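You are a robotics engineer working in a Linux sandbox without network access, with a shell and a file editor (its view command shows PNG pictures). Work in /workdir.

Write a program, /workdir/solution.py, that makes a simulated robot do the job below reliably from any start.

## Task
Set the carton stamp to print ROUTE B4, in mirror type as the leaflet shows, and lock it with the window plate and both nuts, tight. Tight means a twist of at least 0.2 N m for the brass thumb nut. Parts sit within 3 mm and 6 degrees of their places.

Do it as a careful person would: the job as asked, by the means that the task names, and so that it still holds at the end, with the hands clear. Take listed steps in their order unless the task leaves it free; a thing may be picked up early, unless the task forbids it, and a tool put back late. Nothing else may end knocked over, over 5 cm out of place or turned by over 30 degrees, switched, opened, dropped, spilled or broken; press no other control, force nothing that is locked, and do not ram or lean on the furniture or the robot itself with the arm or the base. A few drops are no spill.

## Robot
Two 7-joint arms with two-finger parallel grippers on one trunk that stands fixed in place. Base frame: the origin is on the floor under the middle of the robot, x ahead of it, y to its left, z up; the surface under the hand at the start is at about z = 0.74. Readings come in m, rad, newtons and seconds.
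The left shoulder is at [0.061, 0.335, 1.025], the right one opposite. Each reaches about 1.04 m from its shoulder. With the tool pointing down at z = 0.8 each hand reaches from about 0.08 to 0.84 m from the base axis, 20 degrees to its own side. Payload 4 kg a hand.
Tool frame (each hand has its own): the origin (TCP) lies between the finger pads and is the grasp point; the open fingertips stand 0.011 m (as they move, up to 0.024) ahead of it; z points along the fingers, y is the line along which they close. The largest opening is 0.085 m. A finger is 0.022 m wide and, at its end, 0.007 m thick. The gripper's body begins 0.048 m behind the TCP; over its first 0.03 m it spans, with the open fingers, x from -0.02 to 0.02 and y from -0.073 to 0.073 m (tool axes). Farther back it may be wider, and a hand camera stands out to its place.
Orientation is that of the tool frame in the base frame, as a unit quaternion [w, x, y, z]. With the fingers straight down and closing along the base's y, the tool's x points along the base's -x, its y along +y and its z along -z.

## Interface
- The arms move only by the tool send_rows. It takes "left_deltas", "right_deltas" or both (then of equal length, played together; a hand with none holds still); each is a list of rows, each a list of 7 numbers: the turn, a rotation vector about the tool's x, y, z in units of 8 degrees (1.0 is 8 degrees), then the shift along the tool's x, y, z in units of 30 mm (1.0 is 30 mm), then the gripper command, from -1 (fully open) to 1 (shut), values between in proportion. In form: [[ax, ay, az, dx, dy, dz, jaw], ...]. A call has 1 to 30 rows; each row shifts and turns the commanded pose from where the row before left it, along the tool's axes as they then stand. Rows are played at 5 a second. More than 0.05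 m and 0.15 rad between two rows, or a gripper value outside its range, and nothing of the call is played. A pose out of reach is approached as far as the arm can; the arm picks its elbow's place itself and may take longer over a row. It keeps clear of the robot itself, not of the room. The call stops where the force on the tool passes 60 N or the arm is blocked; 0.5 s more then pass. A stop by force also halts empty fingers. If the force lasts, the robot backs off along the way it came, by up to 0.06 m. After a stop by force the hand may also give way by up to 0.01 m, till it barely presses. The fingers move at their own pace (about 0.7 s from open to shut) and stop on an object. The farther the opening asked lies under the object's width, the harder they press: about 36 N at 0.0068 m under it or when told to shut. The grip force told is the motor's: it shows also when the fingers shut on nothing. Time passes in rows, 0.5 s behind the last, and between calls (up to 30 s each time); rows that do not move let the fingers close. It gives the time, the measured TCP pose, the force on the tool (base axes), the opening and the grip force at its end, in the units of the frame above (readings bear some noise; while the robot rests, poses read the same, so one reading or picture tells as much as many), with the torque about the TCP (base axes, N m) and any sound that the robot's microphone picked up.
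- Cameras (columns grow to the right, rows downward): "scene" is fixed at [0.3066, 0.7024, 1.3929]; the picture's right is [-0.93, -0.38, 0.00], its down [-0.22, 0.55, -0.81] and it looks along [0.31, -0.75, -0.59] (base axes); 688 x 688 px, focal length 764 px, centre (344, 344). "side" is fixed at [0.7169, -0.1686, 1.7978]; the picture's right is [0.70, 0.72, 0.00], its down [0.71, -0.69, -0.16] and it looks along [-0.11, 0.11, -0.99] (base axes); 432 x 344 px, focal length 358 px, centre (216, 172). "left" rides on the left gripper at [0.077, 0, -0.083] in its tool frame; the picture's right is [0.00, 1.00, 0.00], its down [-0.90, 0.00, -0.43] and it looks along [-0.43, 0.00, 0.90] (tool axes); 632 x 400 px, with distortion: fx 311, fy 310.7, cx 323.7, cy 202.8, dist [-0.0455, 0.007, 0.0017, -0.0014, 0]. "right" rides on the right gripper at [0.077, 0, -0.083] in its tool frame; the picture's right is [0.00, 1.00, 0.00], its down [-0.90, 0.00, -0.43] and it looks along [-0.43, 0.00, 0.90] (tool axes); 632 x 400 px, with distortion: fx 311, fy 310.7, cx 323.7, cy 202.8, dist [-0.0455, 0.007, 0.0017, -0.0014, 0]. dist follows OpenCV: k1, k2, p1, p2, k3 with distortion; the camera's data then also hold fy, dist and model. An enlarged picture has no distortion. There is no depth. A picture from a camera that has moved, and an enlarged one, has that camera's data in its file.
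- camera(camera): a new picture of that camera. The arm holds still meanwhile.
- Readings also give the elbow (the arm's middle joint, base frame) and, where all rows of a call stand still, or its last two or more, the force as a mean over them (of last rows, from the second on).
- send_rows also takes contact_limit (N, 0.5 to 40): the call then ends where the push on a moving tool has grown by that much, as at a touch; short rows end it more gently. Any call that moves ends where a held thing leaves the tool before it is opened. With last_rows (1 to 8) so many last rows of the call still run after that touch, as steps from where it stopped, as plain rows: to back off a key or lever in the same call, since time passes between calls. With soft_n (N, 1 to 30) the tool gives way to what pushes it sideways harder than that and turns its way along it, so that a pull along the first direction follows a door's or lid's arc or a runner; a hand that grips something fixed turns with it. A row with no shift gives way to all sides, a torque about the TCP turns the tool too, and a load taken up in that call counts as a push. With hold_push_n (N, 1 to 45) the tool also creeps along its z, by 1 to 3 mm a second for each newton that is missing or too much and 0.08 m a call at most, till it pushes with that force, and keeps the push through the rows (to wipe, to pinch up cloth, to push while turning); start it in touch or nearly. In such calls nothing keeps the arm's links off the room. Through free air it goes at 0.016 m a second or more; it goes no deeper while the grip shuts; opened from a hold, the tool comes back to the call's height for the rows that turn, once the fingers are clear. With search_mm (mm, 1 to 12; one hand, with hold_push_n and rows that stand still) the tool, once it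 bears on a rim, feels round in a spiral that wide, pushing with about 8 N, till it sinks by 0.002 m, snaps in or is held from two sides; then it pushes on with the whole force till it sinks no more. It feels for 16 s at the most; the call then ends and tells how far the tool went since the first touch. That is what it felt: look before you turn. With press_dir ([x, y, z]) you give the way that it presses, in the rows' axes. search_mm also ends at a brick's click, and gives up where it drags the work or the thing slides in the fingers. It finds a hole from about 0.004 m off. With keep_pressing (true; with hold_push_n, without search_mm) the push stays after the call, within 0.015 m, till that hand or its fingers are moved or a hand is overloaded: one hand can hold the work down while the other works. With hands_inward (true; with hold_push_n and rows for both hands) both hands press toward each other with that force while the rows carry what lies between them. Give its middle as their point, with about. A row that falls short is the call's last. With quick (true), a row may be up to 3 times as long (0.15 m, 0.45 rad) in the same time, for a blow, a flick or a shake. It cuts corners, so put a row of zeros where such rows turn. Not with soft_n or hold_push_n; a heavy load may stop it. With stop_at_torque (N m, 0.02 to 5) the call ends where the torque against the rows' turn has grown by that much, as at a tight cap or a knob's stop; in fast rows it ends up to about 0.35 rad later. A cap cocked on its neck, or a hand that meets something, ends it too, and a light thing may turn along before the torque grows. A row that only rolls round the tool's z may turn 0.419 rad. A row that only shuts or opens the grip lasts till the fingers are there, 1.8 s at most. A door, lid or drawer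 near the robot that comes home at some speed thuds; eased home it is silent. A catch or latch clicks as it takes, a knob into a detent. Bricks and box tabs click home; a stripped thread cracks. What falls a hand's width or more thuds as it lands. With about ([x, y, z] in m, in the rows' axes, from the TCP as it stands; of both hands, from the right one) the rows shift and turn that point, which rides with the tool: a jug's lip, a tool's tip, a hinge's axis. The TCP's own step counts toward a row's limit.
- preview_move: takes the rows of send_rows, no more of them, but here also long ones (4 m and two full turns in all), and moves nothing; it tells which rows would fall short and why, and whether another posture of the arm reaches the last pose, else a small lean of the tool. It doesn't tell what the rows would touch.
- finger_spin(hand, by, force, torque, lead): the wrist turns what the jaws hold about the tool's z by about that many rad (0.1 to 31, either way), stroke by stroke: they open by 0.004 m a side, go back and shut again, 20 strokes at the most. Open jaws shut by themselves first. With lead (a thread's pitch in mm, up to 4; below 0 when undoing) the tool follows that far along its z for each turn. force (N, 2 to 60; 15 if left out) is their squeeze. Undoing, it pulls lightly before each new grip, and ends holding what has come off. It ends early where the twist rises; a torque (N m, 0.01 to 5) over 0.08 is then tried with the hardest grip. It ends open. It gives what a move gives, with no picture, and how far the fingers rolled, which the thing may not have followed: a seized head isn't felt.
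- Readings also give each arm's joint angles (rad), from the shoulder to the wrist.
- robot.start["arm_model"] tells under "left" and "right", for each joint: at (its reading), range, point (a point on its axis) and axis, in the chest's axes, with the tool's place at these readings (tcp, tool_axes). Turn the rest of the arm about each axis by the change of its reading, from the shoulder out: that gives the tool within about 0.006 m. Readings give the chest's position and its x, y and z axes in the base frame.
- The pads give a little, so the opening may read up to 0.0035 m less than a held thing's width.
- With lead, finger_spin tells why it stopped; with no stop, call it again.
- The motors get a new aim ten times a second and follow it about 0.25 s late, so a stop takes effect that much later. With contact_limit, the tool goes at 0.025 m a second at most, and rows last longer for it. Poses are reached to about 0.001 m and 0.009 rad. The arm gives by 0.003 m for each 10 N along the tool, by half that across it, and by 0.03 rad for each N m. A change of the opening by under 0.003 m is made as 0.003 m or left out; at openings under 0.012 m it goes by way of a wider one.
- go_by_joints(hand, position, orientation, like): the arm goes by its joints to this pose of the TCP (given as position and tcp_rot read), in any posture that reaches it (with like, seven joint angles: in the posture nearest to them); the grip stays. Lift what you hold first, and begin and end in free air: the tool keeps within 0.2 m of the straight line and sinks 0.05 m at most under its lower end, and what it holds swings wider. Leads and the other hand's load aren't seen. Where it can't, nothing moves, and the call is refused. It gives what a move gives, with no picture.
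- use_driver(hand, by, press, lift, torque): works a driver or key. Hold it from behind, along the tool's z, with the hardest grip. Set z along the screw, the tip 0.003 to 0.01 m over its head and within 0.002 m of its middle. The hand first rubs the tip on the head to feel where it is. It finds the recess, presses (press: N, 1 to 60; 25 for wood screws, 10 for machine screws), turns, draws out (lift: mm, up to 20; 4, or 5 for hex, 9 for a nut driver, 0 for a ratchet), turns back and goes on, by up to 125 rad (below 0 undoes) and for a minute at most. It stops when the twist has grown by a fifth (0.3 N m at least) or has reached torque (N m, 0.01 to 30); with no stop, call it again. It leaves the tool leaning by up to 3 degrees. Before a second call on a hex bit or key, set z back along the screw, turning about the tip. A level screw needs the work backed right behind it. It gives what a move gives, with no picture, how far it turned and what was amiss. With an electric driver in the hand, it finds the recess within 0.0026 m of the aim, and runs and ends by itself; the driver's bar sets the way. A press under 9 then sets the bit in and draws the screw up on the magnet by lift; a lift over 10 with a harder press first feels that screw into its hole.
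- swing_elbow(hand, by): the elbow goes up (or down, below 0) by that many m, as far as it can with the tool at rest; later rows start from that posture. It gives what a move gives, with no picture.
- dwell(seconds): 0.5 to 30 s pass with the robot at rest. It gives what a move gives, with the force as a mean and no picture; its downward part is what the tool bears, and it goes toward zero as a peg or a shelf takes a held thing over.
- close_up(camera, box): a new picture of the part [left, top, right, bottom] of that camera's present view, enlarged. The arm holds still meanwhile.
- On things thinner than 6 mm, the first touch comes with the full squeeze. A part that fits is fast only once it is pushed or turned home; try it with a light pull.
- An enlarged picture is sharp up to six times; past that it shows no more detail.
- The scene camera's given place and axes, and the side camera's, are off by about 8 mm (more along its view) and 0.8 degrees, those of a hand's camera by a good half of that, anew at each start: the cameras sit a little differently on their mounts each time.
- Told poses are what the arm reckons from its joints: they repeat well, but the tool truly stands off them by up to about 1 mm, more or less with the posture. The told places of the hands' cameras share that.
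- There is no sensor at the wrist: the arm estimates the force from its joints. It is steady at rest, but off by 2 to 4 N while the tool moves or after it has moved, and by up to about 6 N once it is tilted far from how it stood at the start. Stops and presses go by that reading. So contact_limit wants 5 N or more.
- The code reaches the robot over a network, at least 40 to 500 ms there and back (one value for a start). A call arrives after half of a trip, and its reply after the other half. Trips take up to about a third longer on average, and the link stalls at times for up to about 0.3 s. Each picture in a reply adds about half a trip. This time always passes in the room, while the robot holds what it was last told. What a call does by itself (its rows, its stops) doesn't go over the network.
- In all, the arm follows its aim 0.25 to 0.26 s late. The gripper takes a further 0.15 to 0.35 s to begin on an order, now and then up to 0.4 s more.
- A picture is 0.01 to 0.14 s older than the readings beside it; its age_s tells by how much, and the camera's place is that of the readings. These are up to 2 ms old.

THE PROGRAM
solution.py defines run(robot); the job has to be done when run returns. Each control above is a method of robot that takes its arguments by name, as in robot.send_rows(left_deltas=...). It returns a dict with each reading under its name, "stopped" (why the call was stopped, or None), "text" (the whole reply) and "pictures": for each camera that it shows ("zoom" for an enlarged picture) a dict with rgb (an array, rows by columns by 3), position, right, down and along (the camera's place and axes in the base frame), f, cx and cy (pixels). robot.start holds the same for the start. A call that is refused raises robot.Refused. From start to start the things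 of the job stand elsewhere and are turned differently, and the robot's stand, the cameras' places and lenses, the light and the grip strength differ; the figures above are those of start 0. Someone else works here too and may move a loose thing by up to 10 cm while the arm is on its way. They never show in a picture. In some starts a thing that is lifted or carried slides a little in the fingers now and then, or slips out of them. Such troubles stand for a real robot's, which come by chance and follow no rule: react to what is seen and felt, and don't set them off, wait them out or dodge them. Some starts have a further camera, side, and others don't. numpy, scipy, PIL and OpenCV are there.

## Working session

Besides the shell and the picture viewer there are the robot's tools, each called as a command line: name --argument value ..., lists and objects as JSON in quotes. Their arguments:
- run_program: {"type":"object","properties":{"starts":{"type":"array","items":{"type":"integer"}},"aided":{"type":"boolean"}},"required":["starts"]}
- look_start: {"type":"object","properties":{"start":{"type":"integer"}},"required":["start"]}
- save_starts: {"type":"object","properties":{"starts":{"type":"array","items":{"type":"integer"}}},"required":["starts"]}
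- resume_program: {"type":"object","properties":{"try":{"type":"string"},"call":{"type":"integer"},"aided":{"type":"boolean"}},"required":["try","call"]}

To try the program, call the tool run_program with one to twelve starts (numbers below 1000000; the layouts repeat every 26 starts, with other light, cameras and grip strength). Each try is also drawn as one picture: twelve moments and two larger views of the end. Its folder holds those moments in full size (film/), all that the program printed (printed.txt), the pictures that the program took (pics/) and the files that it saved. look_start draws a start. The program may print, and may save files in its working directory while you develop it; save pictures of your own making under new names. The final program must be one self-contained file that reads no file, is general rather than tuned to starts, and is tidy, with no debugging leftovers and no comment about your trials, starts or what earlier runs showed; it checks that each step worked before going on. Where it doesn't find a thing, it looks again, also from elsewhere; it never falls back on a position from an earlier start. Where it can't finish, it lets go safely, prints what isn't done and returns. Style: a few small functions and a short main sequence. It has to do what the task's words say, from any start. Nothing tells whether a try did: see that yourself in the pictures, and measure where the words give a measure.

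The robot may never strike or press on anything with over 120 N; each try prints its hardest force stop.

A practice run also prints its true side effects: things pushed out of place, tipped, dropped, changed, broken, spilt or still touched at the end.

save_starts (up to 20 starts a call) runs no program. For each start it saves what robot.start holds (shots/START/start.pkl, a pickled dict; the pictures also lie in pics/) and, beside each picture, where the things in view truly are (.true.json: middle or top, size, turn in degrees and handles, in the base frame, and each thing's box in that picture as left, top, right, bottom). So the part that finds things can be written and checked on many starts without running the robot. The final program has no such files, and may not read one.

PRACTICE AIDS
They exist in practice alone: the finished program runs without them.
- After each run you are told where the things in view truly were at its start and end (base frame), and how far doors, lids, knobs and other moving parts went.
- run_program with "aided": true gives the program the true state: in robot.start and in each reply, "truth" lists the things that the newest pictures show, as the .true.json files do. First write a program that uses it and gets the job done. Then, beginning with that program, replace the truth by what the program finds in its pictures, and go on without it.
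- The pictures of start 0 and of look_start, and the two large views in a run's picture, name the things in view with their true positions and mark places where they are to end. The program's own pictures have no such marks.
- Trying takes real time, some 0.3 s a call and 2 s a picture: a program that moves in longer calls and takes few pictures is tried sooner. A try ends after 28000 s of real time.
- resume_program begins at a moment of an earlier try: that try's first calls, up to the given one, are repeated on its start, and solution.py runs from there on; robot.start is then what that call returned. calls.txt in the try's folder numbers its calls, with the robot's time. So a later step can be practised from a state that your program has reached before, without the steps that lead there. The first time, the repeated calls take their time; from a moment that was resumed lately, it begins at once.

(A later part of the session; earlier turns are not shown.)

```bash
cd /workdir; ls; cat build.sh; wc -l src/*; cat src/a_geometry.py src/b_vision.py
```

```text
CAL.pkl
E.pkl
G.pkl
a.txt
b.txt
body.py
build.sh
calls.py
data.py
dev.txt
dump.py
e0.npy
e1.py
fing.pkl
kin.py
lay.py
lib0.py
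lib1.py
m.png
meas.py
mkexp.py
mont.py
p1.py
p2.py
pics
runs
shots
show.py
solution.py
src
start0
sub.py
t1.py
t10.py
t11.py
t2.py
t20.py
t21.py
t22.py
t23.py
t24.py
t25.py
t26.py
t3.py
t4.py
t5.py
t6.py
t7.py
t8.py
t9.py
tmp
v1.py
v2.py
v3.py
v4.py
#!/bin/sh
cd /workdir; cat src/[a-y]_*.py > solution.py; [ "$1" = final ] || cat src/z_dev.py >> solution.py; python -m py_compile solution.py; rm -rf __pycache__; wc -l solution.py
  124 src/a_geometry.py
  178 src/b_vision.py
  184 src/c_find.py
  182 src/d_hand.py
  262 src/e_plan.py
  383 src/f_job.py
   61 src/z_dev.py
 1374 total
"""Sets the carton stamp to print ROUTE B4 and locks it with the window plate and two nuts.

Lengths are in m. A pose is a 4 x 4 matrix in the base frame. A loose thing has its origin
in the middle of its underside, the stamp in the middle of its top.
"""
import contextlib
import functools
import itertools
import re
from dataclasses import dataclass

import cv2
import numpy as np
from numpy.linalg import inv, norm
from scipy.optimize import least_squares
from scipy.spatial import ConvexHull
from scipy.spatial.transform import Rotation

TEXT = 'ROUTEB4'
TABLE, STAMP_TOP, PLATE_REST = 0.74, 0.824, 0.754
POCKET_PITCH, POCKET_DEPTH, STUD_X, STUD_TOP = 0.021, 0.010, 0.112, 0.016
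PLATE_SEAT, NUT_SEAT, THREAD_PITCH, TIGHT = 0.002, 0.008, 1.25, 0.35
UP = np.array([0.0, 0.0, 1.0])
DOWN = np.diag([-1.0, 1.0, -1.0, 1.0])


class Failed(Exception):
    """A step could not be done."""


class Lost(Exception):
    """The thing has slipped out of the fingers."""


# ---------------------------------------------------------------- geometry

def unit(v):
    return v / np.maximum(norm(v, axis=-1, keepdims=True), 1e-12)


def pose(position=(0, 0, 0), turn=(0, 0, 0)):
    T = np.eye(4)
    T[:3, :3], T[:3, 3] = cv2.Rodrigues(np.array(turn, float))[0], position
    return T


def shift(x=0.0, y=0.0, z=0.0):
    return pose((x, y, z))


def spin(axis, degrees):
    return pose(turn=np.radians(degrees) * np.eye(3)['xyz'.index(axis)])


def tool(position, yaw=0.0, tilt=0.0):
    """Fingers down. At yaw 0 the camera is on the robot's side; tilt lifts the camera."""
    return pose(position) @ spin('z', yaw) @ DOWN @ spin('y', tilt)


def rotvec(T):
    return Rotation.from_matrix(T[:3, :3]).as_rotvec()


def apply(T, points):
    return np.asarray(points) @ T[:3, :3].T + T[:3, 3]


def gap(A, B):
    """Distance and angle in degrees between two poses."""
    return norm(A[:3, 3] - B[:3, 3]), np.degrees(norm(rotvec(inv(A) @ B)))


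def slant(T):
    """Degrees between the pose's z axis and the upright."""
    return np.degrees(np.arccos(np.clip(T[2, 2], -1, 1)))


def ruler(half, step):
    return np.arange(-round(half / step), round(half / step) + 1) * step


def grid(xs, ys, zs=(0.0,)):
    return np.stack(np.meshgrid(xs, ys, zs, indexing='ij'), -1)


def box(half_x, half_y, low, high, T=np.eye(4)):
    """The eight corners of a box."""
    return apply(T, grid((-half_x, half_x), (-half_y, half_y), (low, high)).reshape(8, 3))


SHAPES = {
    'block': np.array([box(0.009, 0.015, 0, 0.012), box(0.009, 0.01, 0.012, 0.032), box(0.0085, 0.0097, 0.032, 0.036)]),
    'nut': np.array([box(0.0127, 0.0034, 0, 0.013, spin('z', angle)) for angle in range(0, 180, 30)]),
    'plate': np.array([box(0.0275, 0.023, 0, 0.006, shift(x)) for x in (0.1005, -0.1005)]
                      + [box(0.073, 0.0059, 0, 0.006, shift(y=y)) for y in (0.0171, -0.0171)]),
}


def kind_of(name):
    return name if name in SHAPES else 'block'


@dataclass(eq=False)
class Thing:
    """A block, named after its type if that is known, a nut or the plate."""
    name: str
    pose: np.ndarray
    fallen: bool = False
    placed: bool = False
    front_known: bool = False

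    @property
    def kind(self):
        return kind_of(self.name)

    @property
    def corners(self):
        return apply(self.pose, SHAPES[self.kind])

    @property
    def middle(self):
        return apply(self.pose, SHAPES[self.kind][..., 2].max() / 2 * UP)


# ---------------------------------------------------------------- pictures

def orange(rgb):
    return rgb[..., 0] - rgb[..., 1]


def yellow(rgb):
    return rgb[..., 1] - rgb[..., 2]


def blue(rgb):
    return rgb[..., 2] - rgb[..., 0]


def brown(rgb):
    return -rgb[..., 2]


def tint(rgb):
    return np.minimum(abs(blue(rgb)) / (rgb.mean(-1) + 0.1), 0.4)


def shows(rgb, what, creamy=0.05):
    """Where the colour is that of a block's rubber pad, or of a whole block, a nut or the plate."""
    level, warm = rgb.mean(-1) + 0.05, -blue(rgb)
    hue = orange(rgb) / np.maximum(warm, 1e-3)
    pad = (orange(rgb) > 0.2) & (hue > 0.53) & (hue < 0.85)
    beige = (yellow(rgb) > creamy * level) & (warm < 0.35 * level) & (hue < 0.42) & (hue > -0.3) & (level > 0.25)
    brass = (warm > 0.52 * rgb[..., 0] + 0.04) & (hue < 0.4)
    return {'pad': pad, 'block': pad | beige, 'nut': brass, 'plate': warm < -0.5 * level}[what]


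class View:
    """A picture, balanced so that the table is about white, with the pose of its camera."""

    def __init__(self, picture, white, correction):
        self.rgb = cv2.GaussianBlur((picture['rgb'] / white).astype(np.float32), (0, 0), 0.8)
        self.pose = pose(picture['position'])
        self.pose[:3, :3] = np.c_[picture['right'], picture['down'], picture['along']]
        self.pose = self.pose @ correction
        self.f, self.centre = picture['f'], np.array([picture['cx'], picture['cy']]) - 0.5

    def sample(self, points):
        """The colours at these points; nan outside the picture."""
        p = apply(inv(self.pose), points)
        pixels = (p[..., :2] / np.maximum(p[..., 2:], 1e-3) * self.f + self.centre).astype(np.float32)
        colours = cv2.remap(self.rgb, pixels.reshape(len(p), -1, 2), None, cv2.INTER_LINEAR,
                            borderValue=(np.nan,) * 3)
        return colours.reshape(p.shape)

    def patch(self, T, half_x, half_y, step, outside=1.0):
        """The xy plane of T as seen square on, with the points that it shows."""
        points = apply(T, grid(ruler(half_x, step), ruler(half_y, step))[:, :, 0])
        return np.nan_to_num(self.sample(points), nan=outside), points


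def match(view, T, templates, step, colour, reach, yaws):
    """Score, name and pose of the template that best fits the xy plane of T, turned and shifted."""
    best = -1.0, None, T
    size = next(iter(templates.values())).shape
    half = (np.array(size) - 1) // 2
    for yaw in yaws:
        turned = T @ spin('z', yaw)
        rgb, points = view.patch(turned, *(half * step + reach), step)
        image = colour(rgb)
        variance = cv2.blur(image * image, size[::-1]) - cv2.blur(image, size[::-1]) ** 2
        contrast = np.sqrt(variance[half[0]:-half[0], half[1]:-half[1]] + 0.03 ** 2)
        for name, template in templates.items():
            scores = cv2.matchTemplate(image, template, cv2.TM_CCORR) / contrast
            i, j = np.unravel_index(scores.argmax(), scores.shape)
            if scores[i, j] > best[0]:
                best = scores[i, j], name, pose(points[i + half[0], j + half[1]], rotvec(turned))
    return best


def template(image):
    return ((image - image.mean()) / image.std() / image.size).astype(np.float32)


def rectangle(half_x, half_y, low, high, x=0.0, inward=1, count=8):
    """An outline: rows of x, y, the way into the coloured side, and the wall's foot and top."""
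    rows = []
    for k, side in itertools.product(np.linspace(-0.75, 0.75, count), (1, -1)):
        rows.append((x + side * half_x, k * half_y, -side * inward, 0, low, high))
        rows.append((x + k * half_x, side * half_y, 0, -side * inward, low, high))
    return np.array(rows)


def circle(radius, z, inward=1):
    return np.array([(radius * np.cos(a), radius * np.sin(a), -inward * np.cos(a), -inward * np.sin(a), z, z)
                     for a in np.radians(np.arange(0, 360, 10))])


def edges(view, T, outline, colour, reach):
    """Points of the outline, and for each the plane through the camera that holds its edge."""
    camera = inv(view.pose) @ T
    inward = np.c_[outline[:, 2:4], np.zeros(len(outline))]
    along = np.cross(inward, UP)
    wall_seen = ((inv(camera)[:2, 3] - outline[:, :2]) * outline[:, 2:4]).sum(1) < 0
    points = np.c_[outline[:, :2], np.where(wall_seen, outline[:, 4], outline[:, 5])]
    steps = np.linspace(-reach, reach, 41)
    lines = points[:, None] + steps[:, None] * inward[:, None]
    profile = np.mean([colour(view.sample(apply(T, lines + k * along[:, None])))
                       for k in ruler(0.001, 0.0005)], 0)
    rise = np.nan_to_num(profile[:, 4:] - profile[:, :-4])
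    peak = rise.argmax(1)
    weight = np.maximum(rise - 0.6 * rise.max(1, keepdims=True), 0) + 1e-9
    weight *= abs(np.arange(37) - peak[:, None]) < 8
    found = points + (weight @ steps[2:-2] / weight.sum(1))[:, None] * inward
    planes = unit(np.cross(apply(camera, found), along @ camera[:3, :3].T))
    clear = (rise.max(1) > 0.02) & (peak > 0) & (peak < 36) & np.isfinite(profile).all(1)
    return points[clear], planes[clear]


def solve(misses, spread, scale):
    """The robust least squares solution; spread tells how far each unknown may plausibly go."""
    spread = np.array(spread, float)
    free = spread > 0

    def full(x):
        values = np.zeros(len(spread))
        values[free] = x * spread[free]
        return values

    def residuals(x):
        miss = misses(full(x)) / scale
        return np.r_[miss / (1 + miss * miss) ** 0.25, 0.5 * x]

    return full(least_squares(residuals, np.zeros(free.sum()), method='lm', diff_step=1e-4).x)


def fit(view, T, outline, colour, spread, reaches=(0.004, 0.002, 0.001)):
    """Moves T till the outline lies on the colour's edges; also gives the share that does."""
    for reach in reaches:
        points, planes = edges(view, T, outline, colour, reach)
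        camera = inv(view.pose) @ T

        def misses(x):
            return (apply(camera @ pose(x[:3], x[3:]), points) * planes).sum(1)

        x = solve(misses, spread, reach / 6)
        T = T @ pose(x[:3], x[3:])
    return (abs(misses(x)) < 0.0005).sum() / len(outline), T


POCKETS = np.vstack([rectangle(0.0095, 0.0155, 0, 0, POCKET_PITCH * k, count=6) for k in range(-3, 4)])
ON_TABLE = (0.01, 0.01, 0, 0, 0, 0.2)


def find_stamp(view, near, reach, yaws):
    """The row of pockets: a coloured slot in the grey top of the stamp."""
    p = abs(grid(ruler(0.1, 0.002), ruler(0.022, 0.002))[:, :, 0])
    slot = (p[..., 0] < 0.0725) & (p[..., 1] < 0.0155)
    score, _, T = match(view, near, {'stamp': template(slot)}, 0.002, tint, reach, yaws)
    return score, T


def calibrate(views, stamp):
    """The stamp's pose and the error in the camera's mount, from views of the pockets; or None."""
    seen = []
    for view in views:
        T = max((find_stamp(view, stamp @ shift(z=z), 0.03, range(-4, 5, 2)) for z in ruler(0.02, 0.004)),
                key=lambda found: found[0])[1]
        share, T = fit(view, T, POCKETS, brown, (0.01, 0.01, 0.01, 0.02, 0.02, 0.05), (0.006, 0.003, 0.001))
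        if share > 0.5:
            seen.append((inv(view.pose), *edges(view, T, POCKETS, brown, 0.001)))
    if len(seen) < len(views) - 1:
        return None

    def misses(x):
        T, mount = stamp @ pose(x[:3], x[3:6]), inv(pose(x[6:9], x[9:]))
        return np.concatenate([(apply(mount @ camera @ T, points) * planes).sum(1)
                               for camera, points, planes in seen])

    x = solve(misses, (0.02, 0.02, 0, 0, 0, 0.05) + (0.003,) * 3 + (0.005,) * 3, 0.0005)
    return stamp @ pose(x[:3], x[3:6]), pose(x[6:9], x[9:])
```

```bash
cd /workdir; cat src/c_find.py src/d_hand.py
```

```text
# ---------------------------------------------------------------- finding things

GLYPHS = {  # The strokes of the mirrored type, in mm.
    'R': [(5.3, -7), (5.3, 7), (0.5, 7), (-1.8, 5), (-1.8, 2), (1, 0), (5.3, 0), (1, -1), (-4.5, -7.3)],
    'O': [(5.9 * np.cos(a), 7 * np.sin(a)) for a in np.linspace(0, 2 * np.pi, 17)],
    'U': [(-5.7, 7), (-5.7, -3), (-3.5, -6.3), (0, -7), (3.5, -6.3), (5.7, -3), (5.7, 7)],
    'T': [(-6, 7), (6, 7), (0, 7), (0, -7)],
    'E': [(-3.5, 7), (3.6, 7), (3.6, 0), (-3.4, 0), (3.6, 0), (3.6, -7), (-3.8, -7)],
    'B': [(4.4, 0.3), (0, 0.3), (-2.5, 1.8), (-3, 4.5), (-1, 7), (4.4, 7), (4.4, -7), (-1, -7),
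          (-3.8, -6), (-4.6, -3), (-2, 0)],
    '4': [(-2.6, -7), (-2.6, 7), (4.7, -1.8), (-4.5, -1.8)],
    '7': [(3, 7), (-3.5, 7), (2, -7)],
    '2': [(3.8, 5), (1, 7), (-1.8, 6), (-2.7, 2.8), (-1, -1), (3, -7), (-4.2, -7)],
    'A': [(-5.5, -7.3), (0, 6.8), (5.5, -7.3), (3, -2.3), (-3, -2.3)],
}
PAD = rectangle(0.0085, 0.0097, 0.032, 0.0336)
NUT = np.vstack([circle(0.0128, 0.013), circle(0.0042, 0.013, inward=-1)])
PLATE = np.vstack([rectangle(0.128, 0.023, 0, 0.006, count=12),
                   rectangle(0.073, 0.01125, 0, 0.006, inward=-1, count=12)])


def type_face(strokes):
    image = np.zeros((245, 245), np.uint8)
    image[122 - 85:122 + 86, 122 - 97:122 + 98] = 255
    cv2.polylines(image, [np.int32(np.array(strokes)[:, ::-1] * 10 + 122)], False, 0, 36)
    return template(cv2.resize(cv2.blur(image, (9, 9)), (49, 49), interpolation=cv2.INTER_AREA))


FACES = {name: type_face(strokes) for name, strokes in GLYPHS.items()}


def peaks(mask, blur, least):
    mass = cv2.GaussianBlur(mask.astype(np.float32), (0, 0), blur)
    return (mass > least) & (mass == cv2.dilate(mass, np.ones((3 * blur, 3 * blur))))


def spots(view, kind):
    """Places where the pad of an upright block, or a nut, seems to show."""
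    what, height = ('pad', 0.034) if kind == 'block' else ('nut', 0.01)
    rgb, points = view.patch(shift(0.65, 0, TABLE + height), 0.4, 0.62, 0.002)
    woody = cv2.blur((-blue(rgb) > 0.2 * rgb[..., 0] + 0.04).astype(np.float32), (27, 27))
    return points[peaks(shows(rgb, what), 4, 0.09) & (woody < 0.6)]


def find_block(view, point, least=0.72):
    """The upright block whose top shows near this point, or None."""
    lift = shift(z=0.0348)
    T = match(view, shift(*point[:2], TABLE) @ lift, FACES, 0.0005, orange, 0.006, range(0, 360, 8))[2]
    for _ in range(2):
        T = fit(view, T @ inv(lift), PAD, orange, ON_TABLE, (0.002, 0.001))[1]
        score, name, T = match(view, T @ lift, FACES, 0.0005, orange, 0.001, (0, 90, 180, 270))
    share, T = fit(view, T @ inv(lift), PAD, orange, ON_TABLE, (0.002, 0.001))
    return Thing(name, T) if score > least and share > 0.6 else None


def find_nut(view, point, least=0.72):
    radius = norm(grid(ruler(0.017, 0.0005), ruler(0.017, 0.0005))[:, :, 0], axis=-1)
    ring = {'nut': template((radius > 0.0042) & (radius < 0.0128))}
    score, _, T = match(view, shift(*point[:2], TABLE + 0.013), ring, 0.0005, yellow, 0.008, [0])
    share, T = fit(view, T @ shift(z=-0.013), NUT, yellow, (0.01, 0.01, 0, 0, 0, 0), (0.002, 0.001))
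    return Thing('nut', T) if score > least and share > 0.6 else None


def find_plate(view, near, reach, yaws):
    p = abs(grid(ruler(0.14, 0.002), ruler(0.034, 0.002))[:, :, 0])
    shape = (p[..., 0] < 0.128) & (p[..., 1] < 0.023) & ((p[..., 0] > 0.073) | (p[..., 1] > 0.011))
    score, _, T = match(view, near @ shift(z=0.004), {'plate': template(shape)}, 0.002, blue, reach, yaws)
    share, T = fit(view, T @ shift(z=-0.004), PLATE, blue, ON_TABLE)
    return Thing('plate', T) if score > 0.72 and share > 0.3 else None


def find_leaflet(view, stamp):
    """The leaflet's foot: a long step from shadow to white behind the stamp."""
    p = grid(ruler(0.22, 0.002), ruler(0.008, 0.002))[:, :, 0]
    step = {'leaflet': template(np.sign(p[..., 1]) * (abs(p[..., 0]) < 0.2))}
    behind = stamp @ shift(0, 0.22, TABLE - STAMP_TOP)
    score, _, T = match(view, behind, step, 0.002, lambda rgb: rgb[..., 2], 0.15, range(-10, 11))
    return score, T


def label_contrast(view, block):
    """How strongly a dark print stands out on the block's front."""
    face = view.sample(apply(block, grid(ruler(0.0065, 0.0003), [-0.01], 0.0215 + ruler(0.0065, 0.0003))))
    dark, light = np.percentile(face.mean(-1), (8, 75))
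    return 1 - dark / light


def follow_nut(view, T):
    """The pose of a nut that may have gone up or down its stud from T."""
    share, now = max((fit(view, shift(z=z) @ T, NUT, yellow, (0, 0, 0.005, 0, 0, 0), (0.002, 0.001))
                      for z in (0.002, 0, -0.002, -0.004)), key=lambda found: found[0])
    note('follow', share, now[2, 3] * 1000 - 800)
    return now if share > 0.3 else T


class Sketch:
    """A view's votes for a kind of thing, on the xy plane of T: 1 its colour, -1 another, 0 unknown."""

    def __init__(self, view, T, half, step, kind, stamp):
        rgb, self.points = view.patch(T, *half, step, outside=0)
        self.into, self.step = inv(T), step
        self.camera = apply(self.into, view.pose[:3, 3])
        # The stamp's top is itself a little creamy.
        creamy = np.where(self.cover([box(0.132, 0.028, -0.03, 0, stamp)]), 0.095, 0.05)
        rgb = cv2.GaussianBlur(rgb, (0, 0), 0.7)
        self.votes = np.where(shows(rgb, kind, creamy), 1.0, -1.0 * (rgb.mean(-1) > 0.2))

    def cover(self, corners):
        """The part of the sketch that these boxes take up."""
        rays = apply(self.into, corners) - self.camera
        on_plane = (self.camera - rays * self.camera[2] / rays[..., 2:])[..., :2]
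        mask = np.zeros(self.points.shape[:2], np.uint8)
        pixels = on_plane / self.step + (np.array(mask.shape) - 1) / 2
        for part in np.int32(pixels[..., ::-1] * 16).copy():
            cv2.fillConvexPoly(mask, cv2.convexHull(part), 1, shift=4)
        return mask.view(bool)

    def contrast(self, corners):
        """2 where the boxes fill a patch of the colour exactly."""
        inside = self.cover(corners)
        rim = cv2.dilate(inside.view(np.uint8), np.ones((9, 9))).view(bool) & ~inside
        return sum(sign * self.votes[part].sum() / (abs(self.votes[part]).sum() + 0.1 * part.sum() + 1)
                   for sign, part in ((1, inside), (-1, rim)))


LIES = {'block': [spin('x', 0), spin('y', 90), spin('x', 104), spin('x', 180)],
        'nut': [spin('x', 0), spin('x', 90)],
        'plate': [spin('x', 0), spin('x', 90)]}


def on_table(kind, T):
    return shift(z=TABLE - apply(T, SHAPES[kind])[..., 2].min()) @ T


def find_stray(sketches, kind, point):
    """The thing near this point, however it lies, as it best fills its colour in all sketches; or None."""
    shape, random = SHAPES[kind], np.random.default_rng(0)
    middle = shape[..., 2].max() / 2 * UP
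    radius = norm(shape - middle, axis=-1).max()

    def score(T):
        corners = apply(T, shape)
        sunk = max(TABLE - 0.001 - corners[..., 2].min(), 0)
        return sum(sketch.votes[sketch.cover(corners)].sum() for sketch in sketches) - sunk * 3e5

    def climb(T, tries, step, free):
        best = score(T)
        for _ in range(tries):
            x = random.normal(0, step, 6) * (random.random(6) < 0.5)
            moved = shift(*apply(T, middle) + x[:3] * (1, 1, free)) @ pose(turn=x[5] / radius * UP)
            moved = moved @ pose(turn=rotvec(T)) @ pose(turn=free * x[3:] * (1 / 0.02, 1 / radius, 0)) @ pose(-middle)
            if (tried := score(moved)) > best:
                best, T = tried, moved
        return best, T

    def best_of(poses, free):
        for keep, tries, step in ((20, 50, 0.005), (6, 200, 0.002), (1, 300, 0.0008)):
            ranked = sorted((climb(T, tries, step, free) for T in poses), key=lambda found: -found[0])
            poses = [T for _, T in ranked[:keep]]
        return ranked[0]

    def about(centre, lies):
        return [pose(centre) @ spin('z', yaw) @ lie @ pose(-middle) for lie in lies for yaw in range(0, 360, 20)]

    point = apply(best_of(about(point, LIES[kind][:2]), 1)[1], middle)
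    stable = [on_table(kind, T) for T in about(point, LIES[kind])]
    if kind == 'plate':
        stable += about((*point[:2], PLATE_REST + 0.003), LIES[kind][:1])
    stable_score, T = best_of(stable, 0)
    leaning = [spin(axis, angle) for axis in 'xy' for angle in (45, 135)]
    free_score, free = best_of(about(point, LIES[kind] + leaning) + [T], 1)
    note('stray', kind, stable_score / max(free_score, 1), apply(free, middle), slant(free))
    fallen = slant(T) > 1
    if stable_score < 0.94 * free_score:
        T, fallen = free, True
    if kind != 'block' and slant(T) > 90:
        T = T @ pose(2 * middle) @ spin('x', 180)
    if kind == 'plate' and T[1, 0] > 0:
        T = T @ spin('z', 180)
    contrast = np.median([sketch.contrast(apply(T, shape)) for sketch in sketches])
    note('fallen', kind, contrast, apply(T, middle), slant(T))
    return Thing(kind, T, fallen) if contrast > 1.1 else None


# ---------------------------------------------------------------- the arms

MOUNT = pose((0.0769, 0, -0.0829)) @ spin('y', -25.5) @ spin('z', 90)
TOOL_LENGTH, REACH, TRAVEL_HEIGHT = 0.3095, 0.727, 0.93
HOME_JOINTS = (-0.4, 0.45, -0.5, 1.6, 0.25, 1.2, 0.9)


def fingertip(width):
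    """How far the fingertips stand ahead of the TCP at this opening."""
    return np.sqrt(0.0575 ** 2 - (width / 2 - 0.0057) ** 2) - 0.033


def swing_and_twist(T):
    swing = unit(np.cross(-UP, T[:3, 2])) * np.arccos(np.clip(-T[2, 2], -1, 1))
    level = pose(turn=-swing) @ T @ DOWN
    return swing, np.arctan2(level[1, 0], level[0, 0])


def swung(position, swing, twist):
    return pose(position, swing) @ pose(turn=twist * UP) @ DOWN


def eased(T, most):
    """The tool pose T with its lean cut down to so many radians."""
    swing, twist = swing_and_twist(T)
    return swung(T[:3, 3], unit(swing) * min(norm(swing), most), twist)


class Hand:
    """One arm with its gripper and its camera."""

    def __init__(self, robot, name):
        self.robot, self.name, self.side = robot, name, 1 if name == 'left' else -1
        self.shoulder = np.array(robot.start['chest position']) + (0.06, 0.33 * self.side, 0)
        self.home = tool((0.42, 0.39 * self.side, 0.98), 90 * self.side)
        self.white = np.median(robot.start['pictures'][name]['rgb'].reshape(-1, 3), 0)
        self.correction, self.stamp, self.jaw = np.eye(4), None, -1.0
        self.offset, self.looks, self.load = np.zeros(3), 0, None
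        self.read(robot.start)

    def read(self, reply):
        w, x, y, z = reply[self.name + '_tcp_rot']
        self.at = pose(reply[self.name + '_position'] + self.offset, Rotation.from_quat([x, y, z, w]).as_rotvec())
        self.aim, self.calls, self.stopped = self.at, 0, reply.get('stopped') or ''
        self.width, self.joints = reply[self.name + '_grip_width'], reply[self.name + '_joint angles']

    def wrist(self, T):
        return T[:3, 3] - TOOL_LENGTH * T[:3, 2] - self.shoulder

    def lean(self, T):
        """T, leaned away from the shoulder as far as is needed to reach it."""
        for _ in range(400):
            if norm(self.wrist(T)) <= REACH:
                break
            axis = unit(np.cross(T[:3, 2], T[:3, 3] - self.shoulder))
            T = T @ pose(turn=0.002 * axis @ T[:3, :3])
        return T

    def wrist_angles(self, T):
        """The last two joints' angles at T, with the elbow up and a little out."""
        length, out = norm(self.wrist(T)), unit(self.wrist(T))
        sag = np.arccos(np.clip((length ** 2 + 0.3143 ** 2 - 0.4208 ** 2) / (2 * length * 0.3143), -1, 1))
        elbow = UP + (0, 0.3 * self.side, 0)
        forearm = (out * np.cos(sag) - unit(elbow - out * (elbow @ out)) * np.sin(sag)) @ T[:3, :3]
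        return np.arccos(forearm[2]), -self.side * np.arctan2(forearm[1], forearm[0])

    def reaches(self, T, slack=0.0):
        """Whether the arm gets to T with its wrist at ease and clear of the other, parked hand."""
        hand = apply(T, [(0, 0, 0), (0, 0, -TOOL_LENGTH)])[:, :2]
        if norm(self.wrist(T)) > REACH + slack or norm(hand - self.home[:2, 3] * (1, -1), axis=1).min() < 0.25:
            return False
        bend, roll = self.wrist_angles(T)
        return 0.45 < bend < 1.9 and abs(roll) < 2.65

    def strain(self, T):
        """Grows as the tool leans, and as the last joint or the reach nears its end."""
        stretch = max(norm(self.wrist(T)) - REACH + 0.005, 0) / 0.005
        return (slant(T @ DOWN) / 28) ** 2 + (self.wrist_angles(T)[1] / 2.2) ** 4 + stretch ** 2

    def way_to(self, goal, step):
        """A straight way that turns the tool in the direction that its last joint allows."""
        (swing0, twist0), (swing1, twist1) = swing_and_twist(self.aim), swing_and_twist(goal)
        start, line, ways = self.aim[:3, 3], goal[:3, 3] - self.aim[:3, 3], []
        for twist in (twist1 - twist0 + np.pi) % (2 * np.pi) + np.array([-1, -3, 1]) * np.pi:
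            count = int(max(norm(line) / step, (abs(twist) + norm(swing1 - swing0)) / 0.12)) + 1
            way = [self.lean(swung(start + k * line, swing0 + k * (swing1 - swing0), twist0 + k * twist))
                   for k in np.arange(1, count + 1) / count]
            rolls = np.unwrap([self.joints[6]] + [self.wrist_angles(T)[1] for T in way])
            ways.append((abs(rolls[-1]), way))
        return min(ways, key=lambda option: option[0])[1]

    def play(self, way, **options):
        """Sends the poses as rows; tells whether the tool got to the last one."""
        for first in range(0, len(way), 30):
            poses, calls = [self.aim] + way[first:first + 30], self.calls + 1
            steps = [inv(a) @ b for a, b in zip(poses, poses[1:])]
            rows = [np.r_[np.degrees(rotvec(d)) / 8, d[:3, 3] / 0.03, self.jaw].tolist() for d in steps]
            self.read(self.robot.send_rows(**{self.name + '_deltas': rows}, **options))
            if self.load and ('left the tool' in self.stopped or self.width < self.load.grasp.width - 0.004):
                raise Lost
            distance, angle = gap(poses[-1], self.at)
            if self.stopped or distance > 0.005 or angle > 1.7:
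                return False
            # The readings scatter round the commanded pose, so they correct it only in part.
            off, weight = inv(poses[-1]) @ self.at, 1 / min(calls, 5)
            self.aim, self.calls = poses[-1] @ pose(weight * off[:3, 3], weight * rotvec(off)), calls
        return True

    def feel_to(self, goal, limit=8):
        """Goes slowly and stops at a touch."""
        return self.play(self.way_to(goal, 0.003), contact_limit=limit)

    def move(self, goal, step=0.035):
        for _ in range(3):
            way = self.way_to(goal, step)
            if self.play(way + way[-1:]):
                return
            if 'force' in self.stopped or 'blocked' in self.stopped:
                break
        raise Failed(f'the {self.name} hand did not get where it was sent ({self.stopped or "out of reach"})')

    def rise(self, height=TRAVEL_HEIGHT):
        if self.aim[2, 3] < height - 0.005:
            self.move(shift(z=height - self.aim[2, 3]) @ self.aim, 0.02)

    def travel(self, goal):
        """Up, across and down, unless the goal is at hand."""
        distance, angle = gap(self.at, goal)
        if distance > 0.01 or angle > 5:
            self.rise()
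            self.move(shift(z=max(TRAVEL_HEIGHT - goal[2, 3], 0)) @ goal)
        if goal[2, 3] < TRAVEL_HEIGHT:
            self.move(goal, 0.02)

    def park(self):
        if gap(self.at, self.home)[0] > 0.01:
            self.travel(self.home)
        if abs(np.subtract(self.joints, HOME_JOINTS)).max() > 1.2:
            x, y, z, w = Rotation.from_matrix(self.home[:3, :3]).as_quat().tolist()
            with contextlib.suppress(self.robot.Refused):
                self.read(self.robot.go_by_joints(hand=self.name, position=self.home[:3, 3].tolist(),
                                                  orientation=[w, x, y, z], like=list(HOME_JOINTS)))

    def grip(self, width):
        jaw = float(np.clip(1 - 2 * width / 0.085, -1, 1))
        if jaw != self.jaw:
            self.jaw = jaw
            self.play([self.aim] * 3)

    def release(self):
        """Opens a little and rises."""
        self.load = None
        if self.jaw == 1:
            self.grip(self.width + 0.008)
        self.rise()

    def spin(self, by, torque):
        """Turns the nut between the fingers; gives the angle, and the twist that stopped it or 0."""
        lead = THREAD_PITCH if by > 0 else -THREAD_PITCH
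        reply = self.robot.finger_spin(hand=self.name, by=by, lead=lead, torque=torque)
        self.read(reply)
        self.jaw = 1 if reply[self.name + '_grasp_force'] > 5 else 1 - 2 * self.width / 0.085
        told = re.search(r'([\d.]+) N m', self.stopped)
        return reply['fingers rolled'], float(told[1]) if told else torque * ('twist' in self.stopped)

    def look(self, point=None, half=0.03):
        """The whole view, or an enlarged one of the surroundings of a point."""
        box = np.array([0, 0, 632, 400])
        if point is not None:
            p = apply(inv(self.at @ MOUNT @ self.correction), point + grid(*[(-half, half)] * 2).reshape(-1, 3))
            pixels = np.clip(311 * p[:, :2] / np.maximum(p[:, 2:], 0.01) + (323, 202), 0, (632, 400))
            size = np.clip(np.ptp(pixels, axis=0), (106, 68), (632, 400))
            corner = np.clip((pixels.min(0) + pixels.max(0) - size) / 2, 0, (632, 400) - size)
            box = np.r_[corner, corner + size].astype(int)
        picture = self.robot.close_up(camera=self.name, box=box.tolist())['pictures']['zoom']
        # The tool's readings stand a little off the camera's; they are brought in line with those.
        self.looks += 1
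        off = (picture['position'] - (self.at @ MOUNT)[:3, 3]) / min(self.looks, 10)
        self.offset, self.at, self.aim = self.offset + off, pose(off) @ self.at, pose(off) @ self.aim
        return View(picture, self.white, self.correction)
```

```bash
cd /workdir; cat src/e_plan.py
```

```text
# ---------------------------------------------------------------- room and grasps

def solid(T, half_x, half_y, top):
    """An obstacle: a box in the frame T that is open downward."""
    return inv(T), np.array([half_x, half_y, top])


def solids_of(thing):
    solids = []
    for corners in thing.corners:
        middle, size, angle = cv2.minAreaRect(np.float32(corners[:, :2] * 1000))
        T = shift(*np.divide(middle, 1000)) @ spin('z', angle)
        solids.append(solid(T, *np.divide(size, 2000), corners[:, 2].max()))
    return solids


def solids_of_stamp(stamp):
    solids = [solid(stamp, 0.158, 0.045, -0.076), solid(stamp, 0.130, 0.026, 0)]
    for side in (1, -1):
        solids += [solid(stamp @ shift(0.1155 * side), 0.026, 0.037, -0.018),
                   solid(stamp @ shift(STUD_X * side), 0.005, 0.005, STUD_TOP)]
    return solids


def clearances(points, solids):
    """For each point, about how far it is from the nearest solid; below 0 inside."""
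    least = np.full(points.shape[:-1], np.inf)
    for into, size in solids:
        x, y, z = np.moveaxis(apply(into, points), -1, 0)
        least = np.minimum(least, np.maximum(np.maximum(abs(x) - size[0], abs(y) - size[1]), z - size[2]))
    return least


@functools.cache
def gripper_points(width):
    """Points on the fingers, their links, the body, the cameras and the wrist, in the tool frame."""
    h, t = width * 500, fingertip(width) * 1000
    profile = np.array([(20, 0, -48), (17, h - 1, t - 40), (11, h, t - 38), (11, h, t), (11, h + 7.5, t),
                        (11, h + 7.5, t - 6), (9, h + 14, t - 6.5), (14, h + 14, t - 39), (14, h + 32, t - 48),
                        (14, 68, -72), (20, 68, -95), (19.5, 10, -75), (19.5, h + 3, t - 43), (19.5, 4, -55)])
    line = np.linspace(profile[:-1], profile[1:], 6).reshape(-1, 3)
    points = [line * (across, side, 1) for across in (-1, 0, 1) for side in (-1, 1)]
    for x0, x1, y, z0, z1 in [(-54, -30, 15, -122, -84), (65, 98, 22, -115, -83), (-38, 38, 38, -200, -102),
                              (38, 78, 46, -165, -139), (-46, 46, 46, -310, -200)]:
        points.append(grid(np.linspace(x0, x1, 4), np.linspace(-y, y, 4), np.linspace(z0, z1, 4)).reshape(-1, 3))
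    return np.vstack(points) / 1000


@dataclass
class Grasp:
    """The tool's pose in a thing's frame as it closes, and once the pads have squared the thing."""
    closing: np.ndarray
    holding: np.ndarray
    width: float
    opening: float
    cost: float


def pinches(thing, middle, axis, width, depths, asides=(0,), tilts=range(-54, 55, 6), rolls=(0,), skews=(0,), cost=0):
    """Grasps across two faces, in mm and degrees. Both fingers reach the depth below the faces' middle."""
    up = thing.pose[2, :3]
    if abs(up @ axis) > 0.72:
        return
    down = unit(np.multiply(axis, up @ axis) - up)
    frame = pose(np.divide(middle, 1000))
    frame[:3, :3] = np.c_[np.cross(axis, down), axis, down]
    for flip, depth, aside, tilt, roll in itertools.product((0, 180), depths, asides, tilts, rolls):
        tip = depth + width / 2 * abs(np.tan(np.radians(roll))) - 11 * abs(np.sin(np.radians(tilt)))
        T = spin('z', flip) @ shift(aside / 1000, 0, tip / 1000) @ spin('x', roll) @ spin('y', tilt)
        T = T @ shift(z=-fingertip(width / 1000))
        poor = cost + (depths[0] - depth) / 2 + 1.5 * (aside / (max(map(abs, asides)) or 1)) ** 2 + abs(roll) / 4
        for skew, spare in itertools.product(skews, (13, 8)):
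            opening = (width + spare + abs(skew) / 3) / 1000
            yield Grasp(frame @ spin('z', skew) @ T, frame @ T, width / 1000, opening,
                        poor + (spare < 10) + abs(skew) / 10)


def grasps(thing):
    """The grasps that can bring the thing to its place, others, and those for a tight spot."""
    X, Y, Z = np.eye(3)
    tight = dict(tilts=range(-48, 49, 12), rolls=(0, 12, -12), skews=(0, 15, -15, 30, -30), cost=3)
    if thing.kind == 'nut':
        rim = [grasp for angle in range(0, 180, 15) for grasp in
               pinches(thing, (0, 0, 6.5), spin('z', angle)[:3, 0], 25.5, (3.5, 0), tilts=range(-48, 49, 8))]
        yield [grasp for grasp in rim if slant(grasp.holding) > 179]
        yield rim
        yield list(pinches(thing, (0, 0, 6.5), Z, 13, (4, 0), **tight))
    elif thing.kind == 'plate':
        # A far plate is reached by rolling the tool.
        across = list(pinches(thing, (0, 0, 3), Y, 46, (6, 4.5, 3, 2), (0, 15, 30), (0, 8, 16, 24), range(-18, 19)))
        yield across
        yield across + [grasp for y in (17, -17) for grasp in
                        pinches(thing, (0, y, 3), Y, 12, (2, 0.5, -1), (0,), (0, 12, 24), range(-24, 25, 4), cost=3)]
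        upper, ends = 17 * np.sign(thing.pose[2, 1]), (0, 45, -45, 90, -90)
        yield [*pinches(thing, (0, 0, 3), Y, 46, (6, 2, 0), ends, tight['tilts'], range(-24, 25, 8), cost=3),
               *pinches(thing, (0, upper, 3), Z, 6, (8, 3), ends, tight['tilts'], range(-30, 31, 15), cost=3)]
    else:
        head, foot, asides = (0, 0, 24), (0, 0, 6), (0, 3, -3, 6, -6)
        front = list(pinches(thing, head, Y, 20, (7, 3), asides))
        yield [grasp for grasp in front if slant(grasp.holding) > 148]
        faces = [(head, X, 18), (head, Y, 20), (foot, Y, 30), ((0, 0, 18), Z, 36)]
        yield front + [*pinches(thing, *faces[0], (7, 3), asides), *pinches(thing, *faces[0], (7, 3), skews=(15, -15)),
                       *(grasp for face in faces[2:] for grasp in pinches(thing, *face, (6, 3, 0), cost=2))]
        yield [grasp for face in faces for grasp in pinches(thing, *face, (4, -1), asides[:3], **tight)]


def snags(thing, grasp):
    """Whether the fingers would meet a block on their way down, or close on more than its two faces."""
    if thing.kind != 'block':
        return False
    way = np.multiply.outer((0, 0.008, 0.016), thing.pose[2:3, :3])
    points = np.vstack([*(apply(grasp.closing, gripper_points(grasp.opening)) + way),
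                        apply(grasp.holding, gripper_points(grasp.width + 0.005))])[:, None]
    return np.maximum(SHAPES['block'].min(1) - points, points - SHAPES['block'].max(1)).max(-1).min() < 0.002


class Bench:
    """What is known of the things on the table."""

    def __init__(self):
        self.things, self.tried, self.trail = [], [], []
        self.stamp, self.rest, self.leaflet, self.leaflet_score = None, None, None, 0.6

    def named(self, name):
        return [thing for thing in self.things if thing.name == name and not thing.placed]

    def forget(self, thing):
        self.things = [other for other in self.things if other is not thing]

    def miss(self, thing, point=None):
        """Forgets a thing whose place is in doubt, but not where to look for it."""
        self.forget(thing)
        self.trail.append(thing.middle if point is None else point)

    def note(self, new):
        """Enters a sighting in place of what was known of that thing or of that spot."""
        for old in [old for old in self.things if not old.placed]:
            if norm(old.middle - new.middle) < 0.012 or old.name == new.name and new.name not in ('nut', 'block'):
                self.forget(old)
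        self.things.append(new)

    def solids(self, stamp, but=None):
        solids = solids_of_stamp(stamp)
        if self.leaflet is not None:
            solids.append(solid(self.leaflet @ spin('x', -28) @ shift(y=0.1), 0.215, 0.1, 0.33))
        if self.rest is not None:
            solids += [solid(self.rest @ shift(x), 0.007, 0.033, 0) for x in (0.086, -0.086)]
            solids.append(solid(self.rest, 0.086, 0.006, 0))
        return solids + [part for thing in self.things if thing is not but for part in solids_of(thing)]

    def in_sight(self, points, camera):
        rays = np.linspace(points, camera, 60)[2:40]
        return clearances(rays, self.solids(self.stamp)).min(0) > 0

    def sketch(self, view, T, half, step, kind):
        """A sketch without the things of that kind that are known already."""
        sketch = Sketch(view, T, half, step, kind, self.stamp)
        for thing in self.things:
            if thing.kind == kind:
                known = sketch.cover(thing.middle + 1.15 * (thing.corners - thing.middle))
                sketch.votes[known] = 0
        return sketch

    def portrait(self, view, point, half, kind):
        """A sketch that faces the camera; what known things hide does not count against the thing."""
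        sketch = self.sketch(view, pose(point, rotvec(view.pose)), (half, half), half / 45, kind)
        sketch.votes[(sketch.votes < 0) & ~self.in_sight(sketch.points, view.pose[:3, 3])] = 0
        return sketch

    def strays(self, view, kind):
        """Places where a view shows a kind's colour though no such thing is known there; the likeliest last."""
        sketch = self.sketch(view, shift(0.65, 0, TABLE + 0.008), (0.4, 0.6), 0.002, kind)
        blur, least = (20, 0.07) if kind == 'plate' else (4, 0.3)
        places = []
        for point in sketch.points[peaks(sketch.votes > 0, blur, least)]:
            ray = np.linspace(point, view.pose[:3, 3], 100)
            place = ray[np.flatnonzero(np.r_[True, clearances(ray[1:], self.solids(self.stamp)) < 0.005])[-1]]
            near = any(norm((place - point)[:2]) < 0.3 for point in self.trail)
            if near and (self.leaflet is None or apply(inv(self.leaflet), place)[1] < 0):
                places.append(place)
        return sorted(places, key=lambda place: -norm(place - self.trail[-1]))

    def pose_cost(self, hand, T, grasp, solids, budget=np.inf):
        """Infinite where the hand would not reach or not fit; else higher the more awkward it is."""
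        if not hand.reaches(T, 0.02):
            return np.inf
        cost = hand.strain(T)
        for width, least, ample in ((grasp.opening, 0.0015, 0.007), (grasp.width, 0.0005, 0.0035)):
            if cost > budget:
                return np.inf
            points = apply(hand.lean(T), gripper_points(width))
            if points[:, 2].min() < TABLE + 0.0005 or (room := clearances(points, solids).min()) < least:
                return np.inf
            cost += max(ample - room, 0) / 0.0013
        # Beyond the ground that the job's things stand on, the room is not known.
        hull = ConvexHull([thing.pose[:2, 3] for thing in self.things] + [T[:2, 3], (0.3, 0.4), (0.3, -0.4)])
        astray = (points[points[:, 2] < 0.91, :2] @ hull.equations[:, :2].T + hull.equations[:, 2]).max()
        cost += 6 * sum(distance < 0.012 and angle < 25 for distance, angle in (gap(T, old) for old in self.tried))
        return cost + max(astray - 0.055, 0) / 0.01

    def free_spots(self, thing, facing):
        """Costs and poses for setting a thing down in front of the stamp, upright if that can be done."""
        solids, plate = self.solids(self.stamp, thing), thing.kind == 'plate'
        foot = (PLATE if plate else circle(0.01, 0))[:, [0, 1, 4]] @ self.stamp[:3, :3].T
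        places = grid(np.arange(0.44, 0.6, 0.02), ruler(0.16, 0.02), [TABLE]).reshape(-1, 3)
        room = np.minimum(clearances(places[:, None] + foot, solids).min(1), 0.06)
        room -= 0.05 * norm(places[:, :2] - (0.52, 0), axis=1)
        best = [places[np.where(half, room, -1).argmax()] for half in (places[:, 1] > 0, places[:, 1] < 0)]
        lies = [(0, np.eye(4))]
        if thing.fallen:
            lies += [(6, spin('y', 90)), (6, spin('y', -90))] if thing.kind == 'block' else [(0, spin('x', 180))]
            leaning = [spin('x', angle) for angle in (50, -50, 130, -130)] if plate else [pose(turn=rotvec(thing.pose))]
            lies += [(10, lie) for lie in leaning]
        spots = []
        for place, (cost, lie), yaw in itertools.product(best, lies, range(0, 360, 180 if plate else 30)):
            T = on_table(thing.kind, pose(place, rotvec(self.stamp)) @ spin('z', yaw) @ lie)
            # A lying thing is best stood up with its top toward the robot.
            cost += 2 + 2 * T[0, 2] if cost else gap(T, thing.pose if plate else facing)[1] / (20 if plate else 180)
            spots.append((cost, T))
        return spots

    def plan(self, hands, thing, places):
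        """Hand, grasp and goal: one of places(hand) if a grasp suits both ends, else a free spot."""
        spots = [(6 + cost, T) for cost, T in self.free_spots(thing, places(hands[0])[0])]
        raised = shift(z=0.016 if thing.kind == 'plate' else 0)
        best, chosen = np.inf, None
        for rank, options in enumerate(grasps(thing)):
            final = rank == 0
            for hand in () if final and thing.fallen else hands:
                goals = [(0, T) for T in places(hand)] if final else spots
                solids, least = self.solids(hand.stamp, thing), min(cost for cost, _ in goals)
                for grasp in sorted(options, key=lambda option: option.cost):
                    if grasp.cost + least > best:
                        break
                    cost = grasp.cost
                    cost += self.pose_cost(hand, thing.pose @ grasp.closing, grasp, solids, best - least - cost)
                    for extra, goal in goals if cost + least < best and not snags(thing, grasp) else ():
                        total = cost + extra
                        total += self.pose_cost(hand, raised @ goal @ grasp.holding, grasp, solids, best - total)
                        if total < best:
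                            best, chosen = total, Load(hand, thing, grasp, thing.pose, goal, final)
            if best < (6, 20, np.inf)[rank]:
                break
        if chosen is None:
            self.miss(thing)
            raise Failed(f'no hand can get at {thing.name}')
        note('plan', thing.name, chosen.hand.name, chosen.final, best, chosen.grasp.width, slant(thing.pose @ chosen.grasp.closing @ DOWN), slant(chosen.goal), thing.middle)
        return chosen


@dataclass
class Load:
    """A thing to be carried to a goal; inside is its pose in the tool's frame once it is held."""
    hand: Hand
    thing: Thing
    grasp: Grasp
    origin: np.ndarray
    goal: np.ndarray
    final: bool
    inside: np.ndarray = None
```

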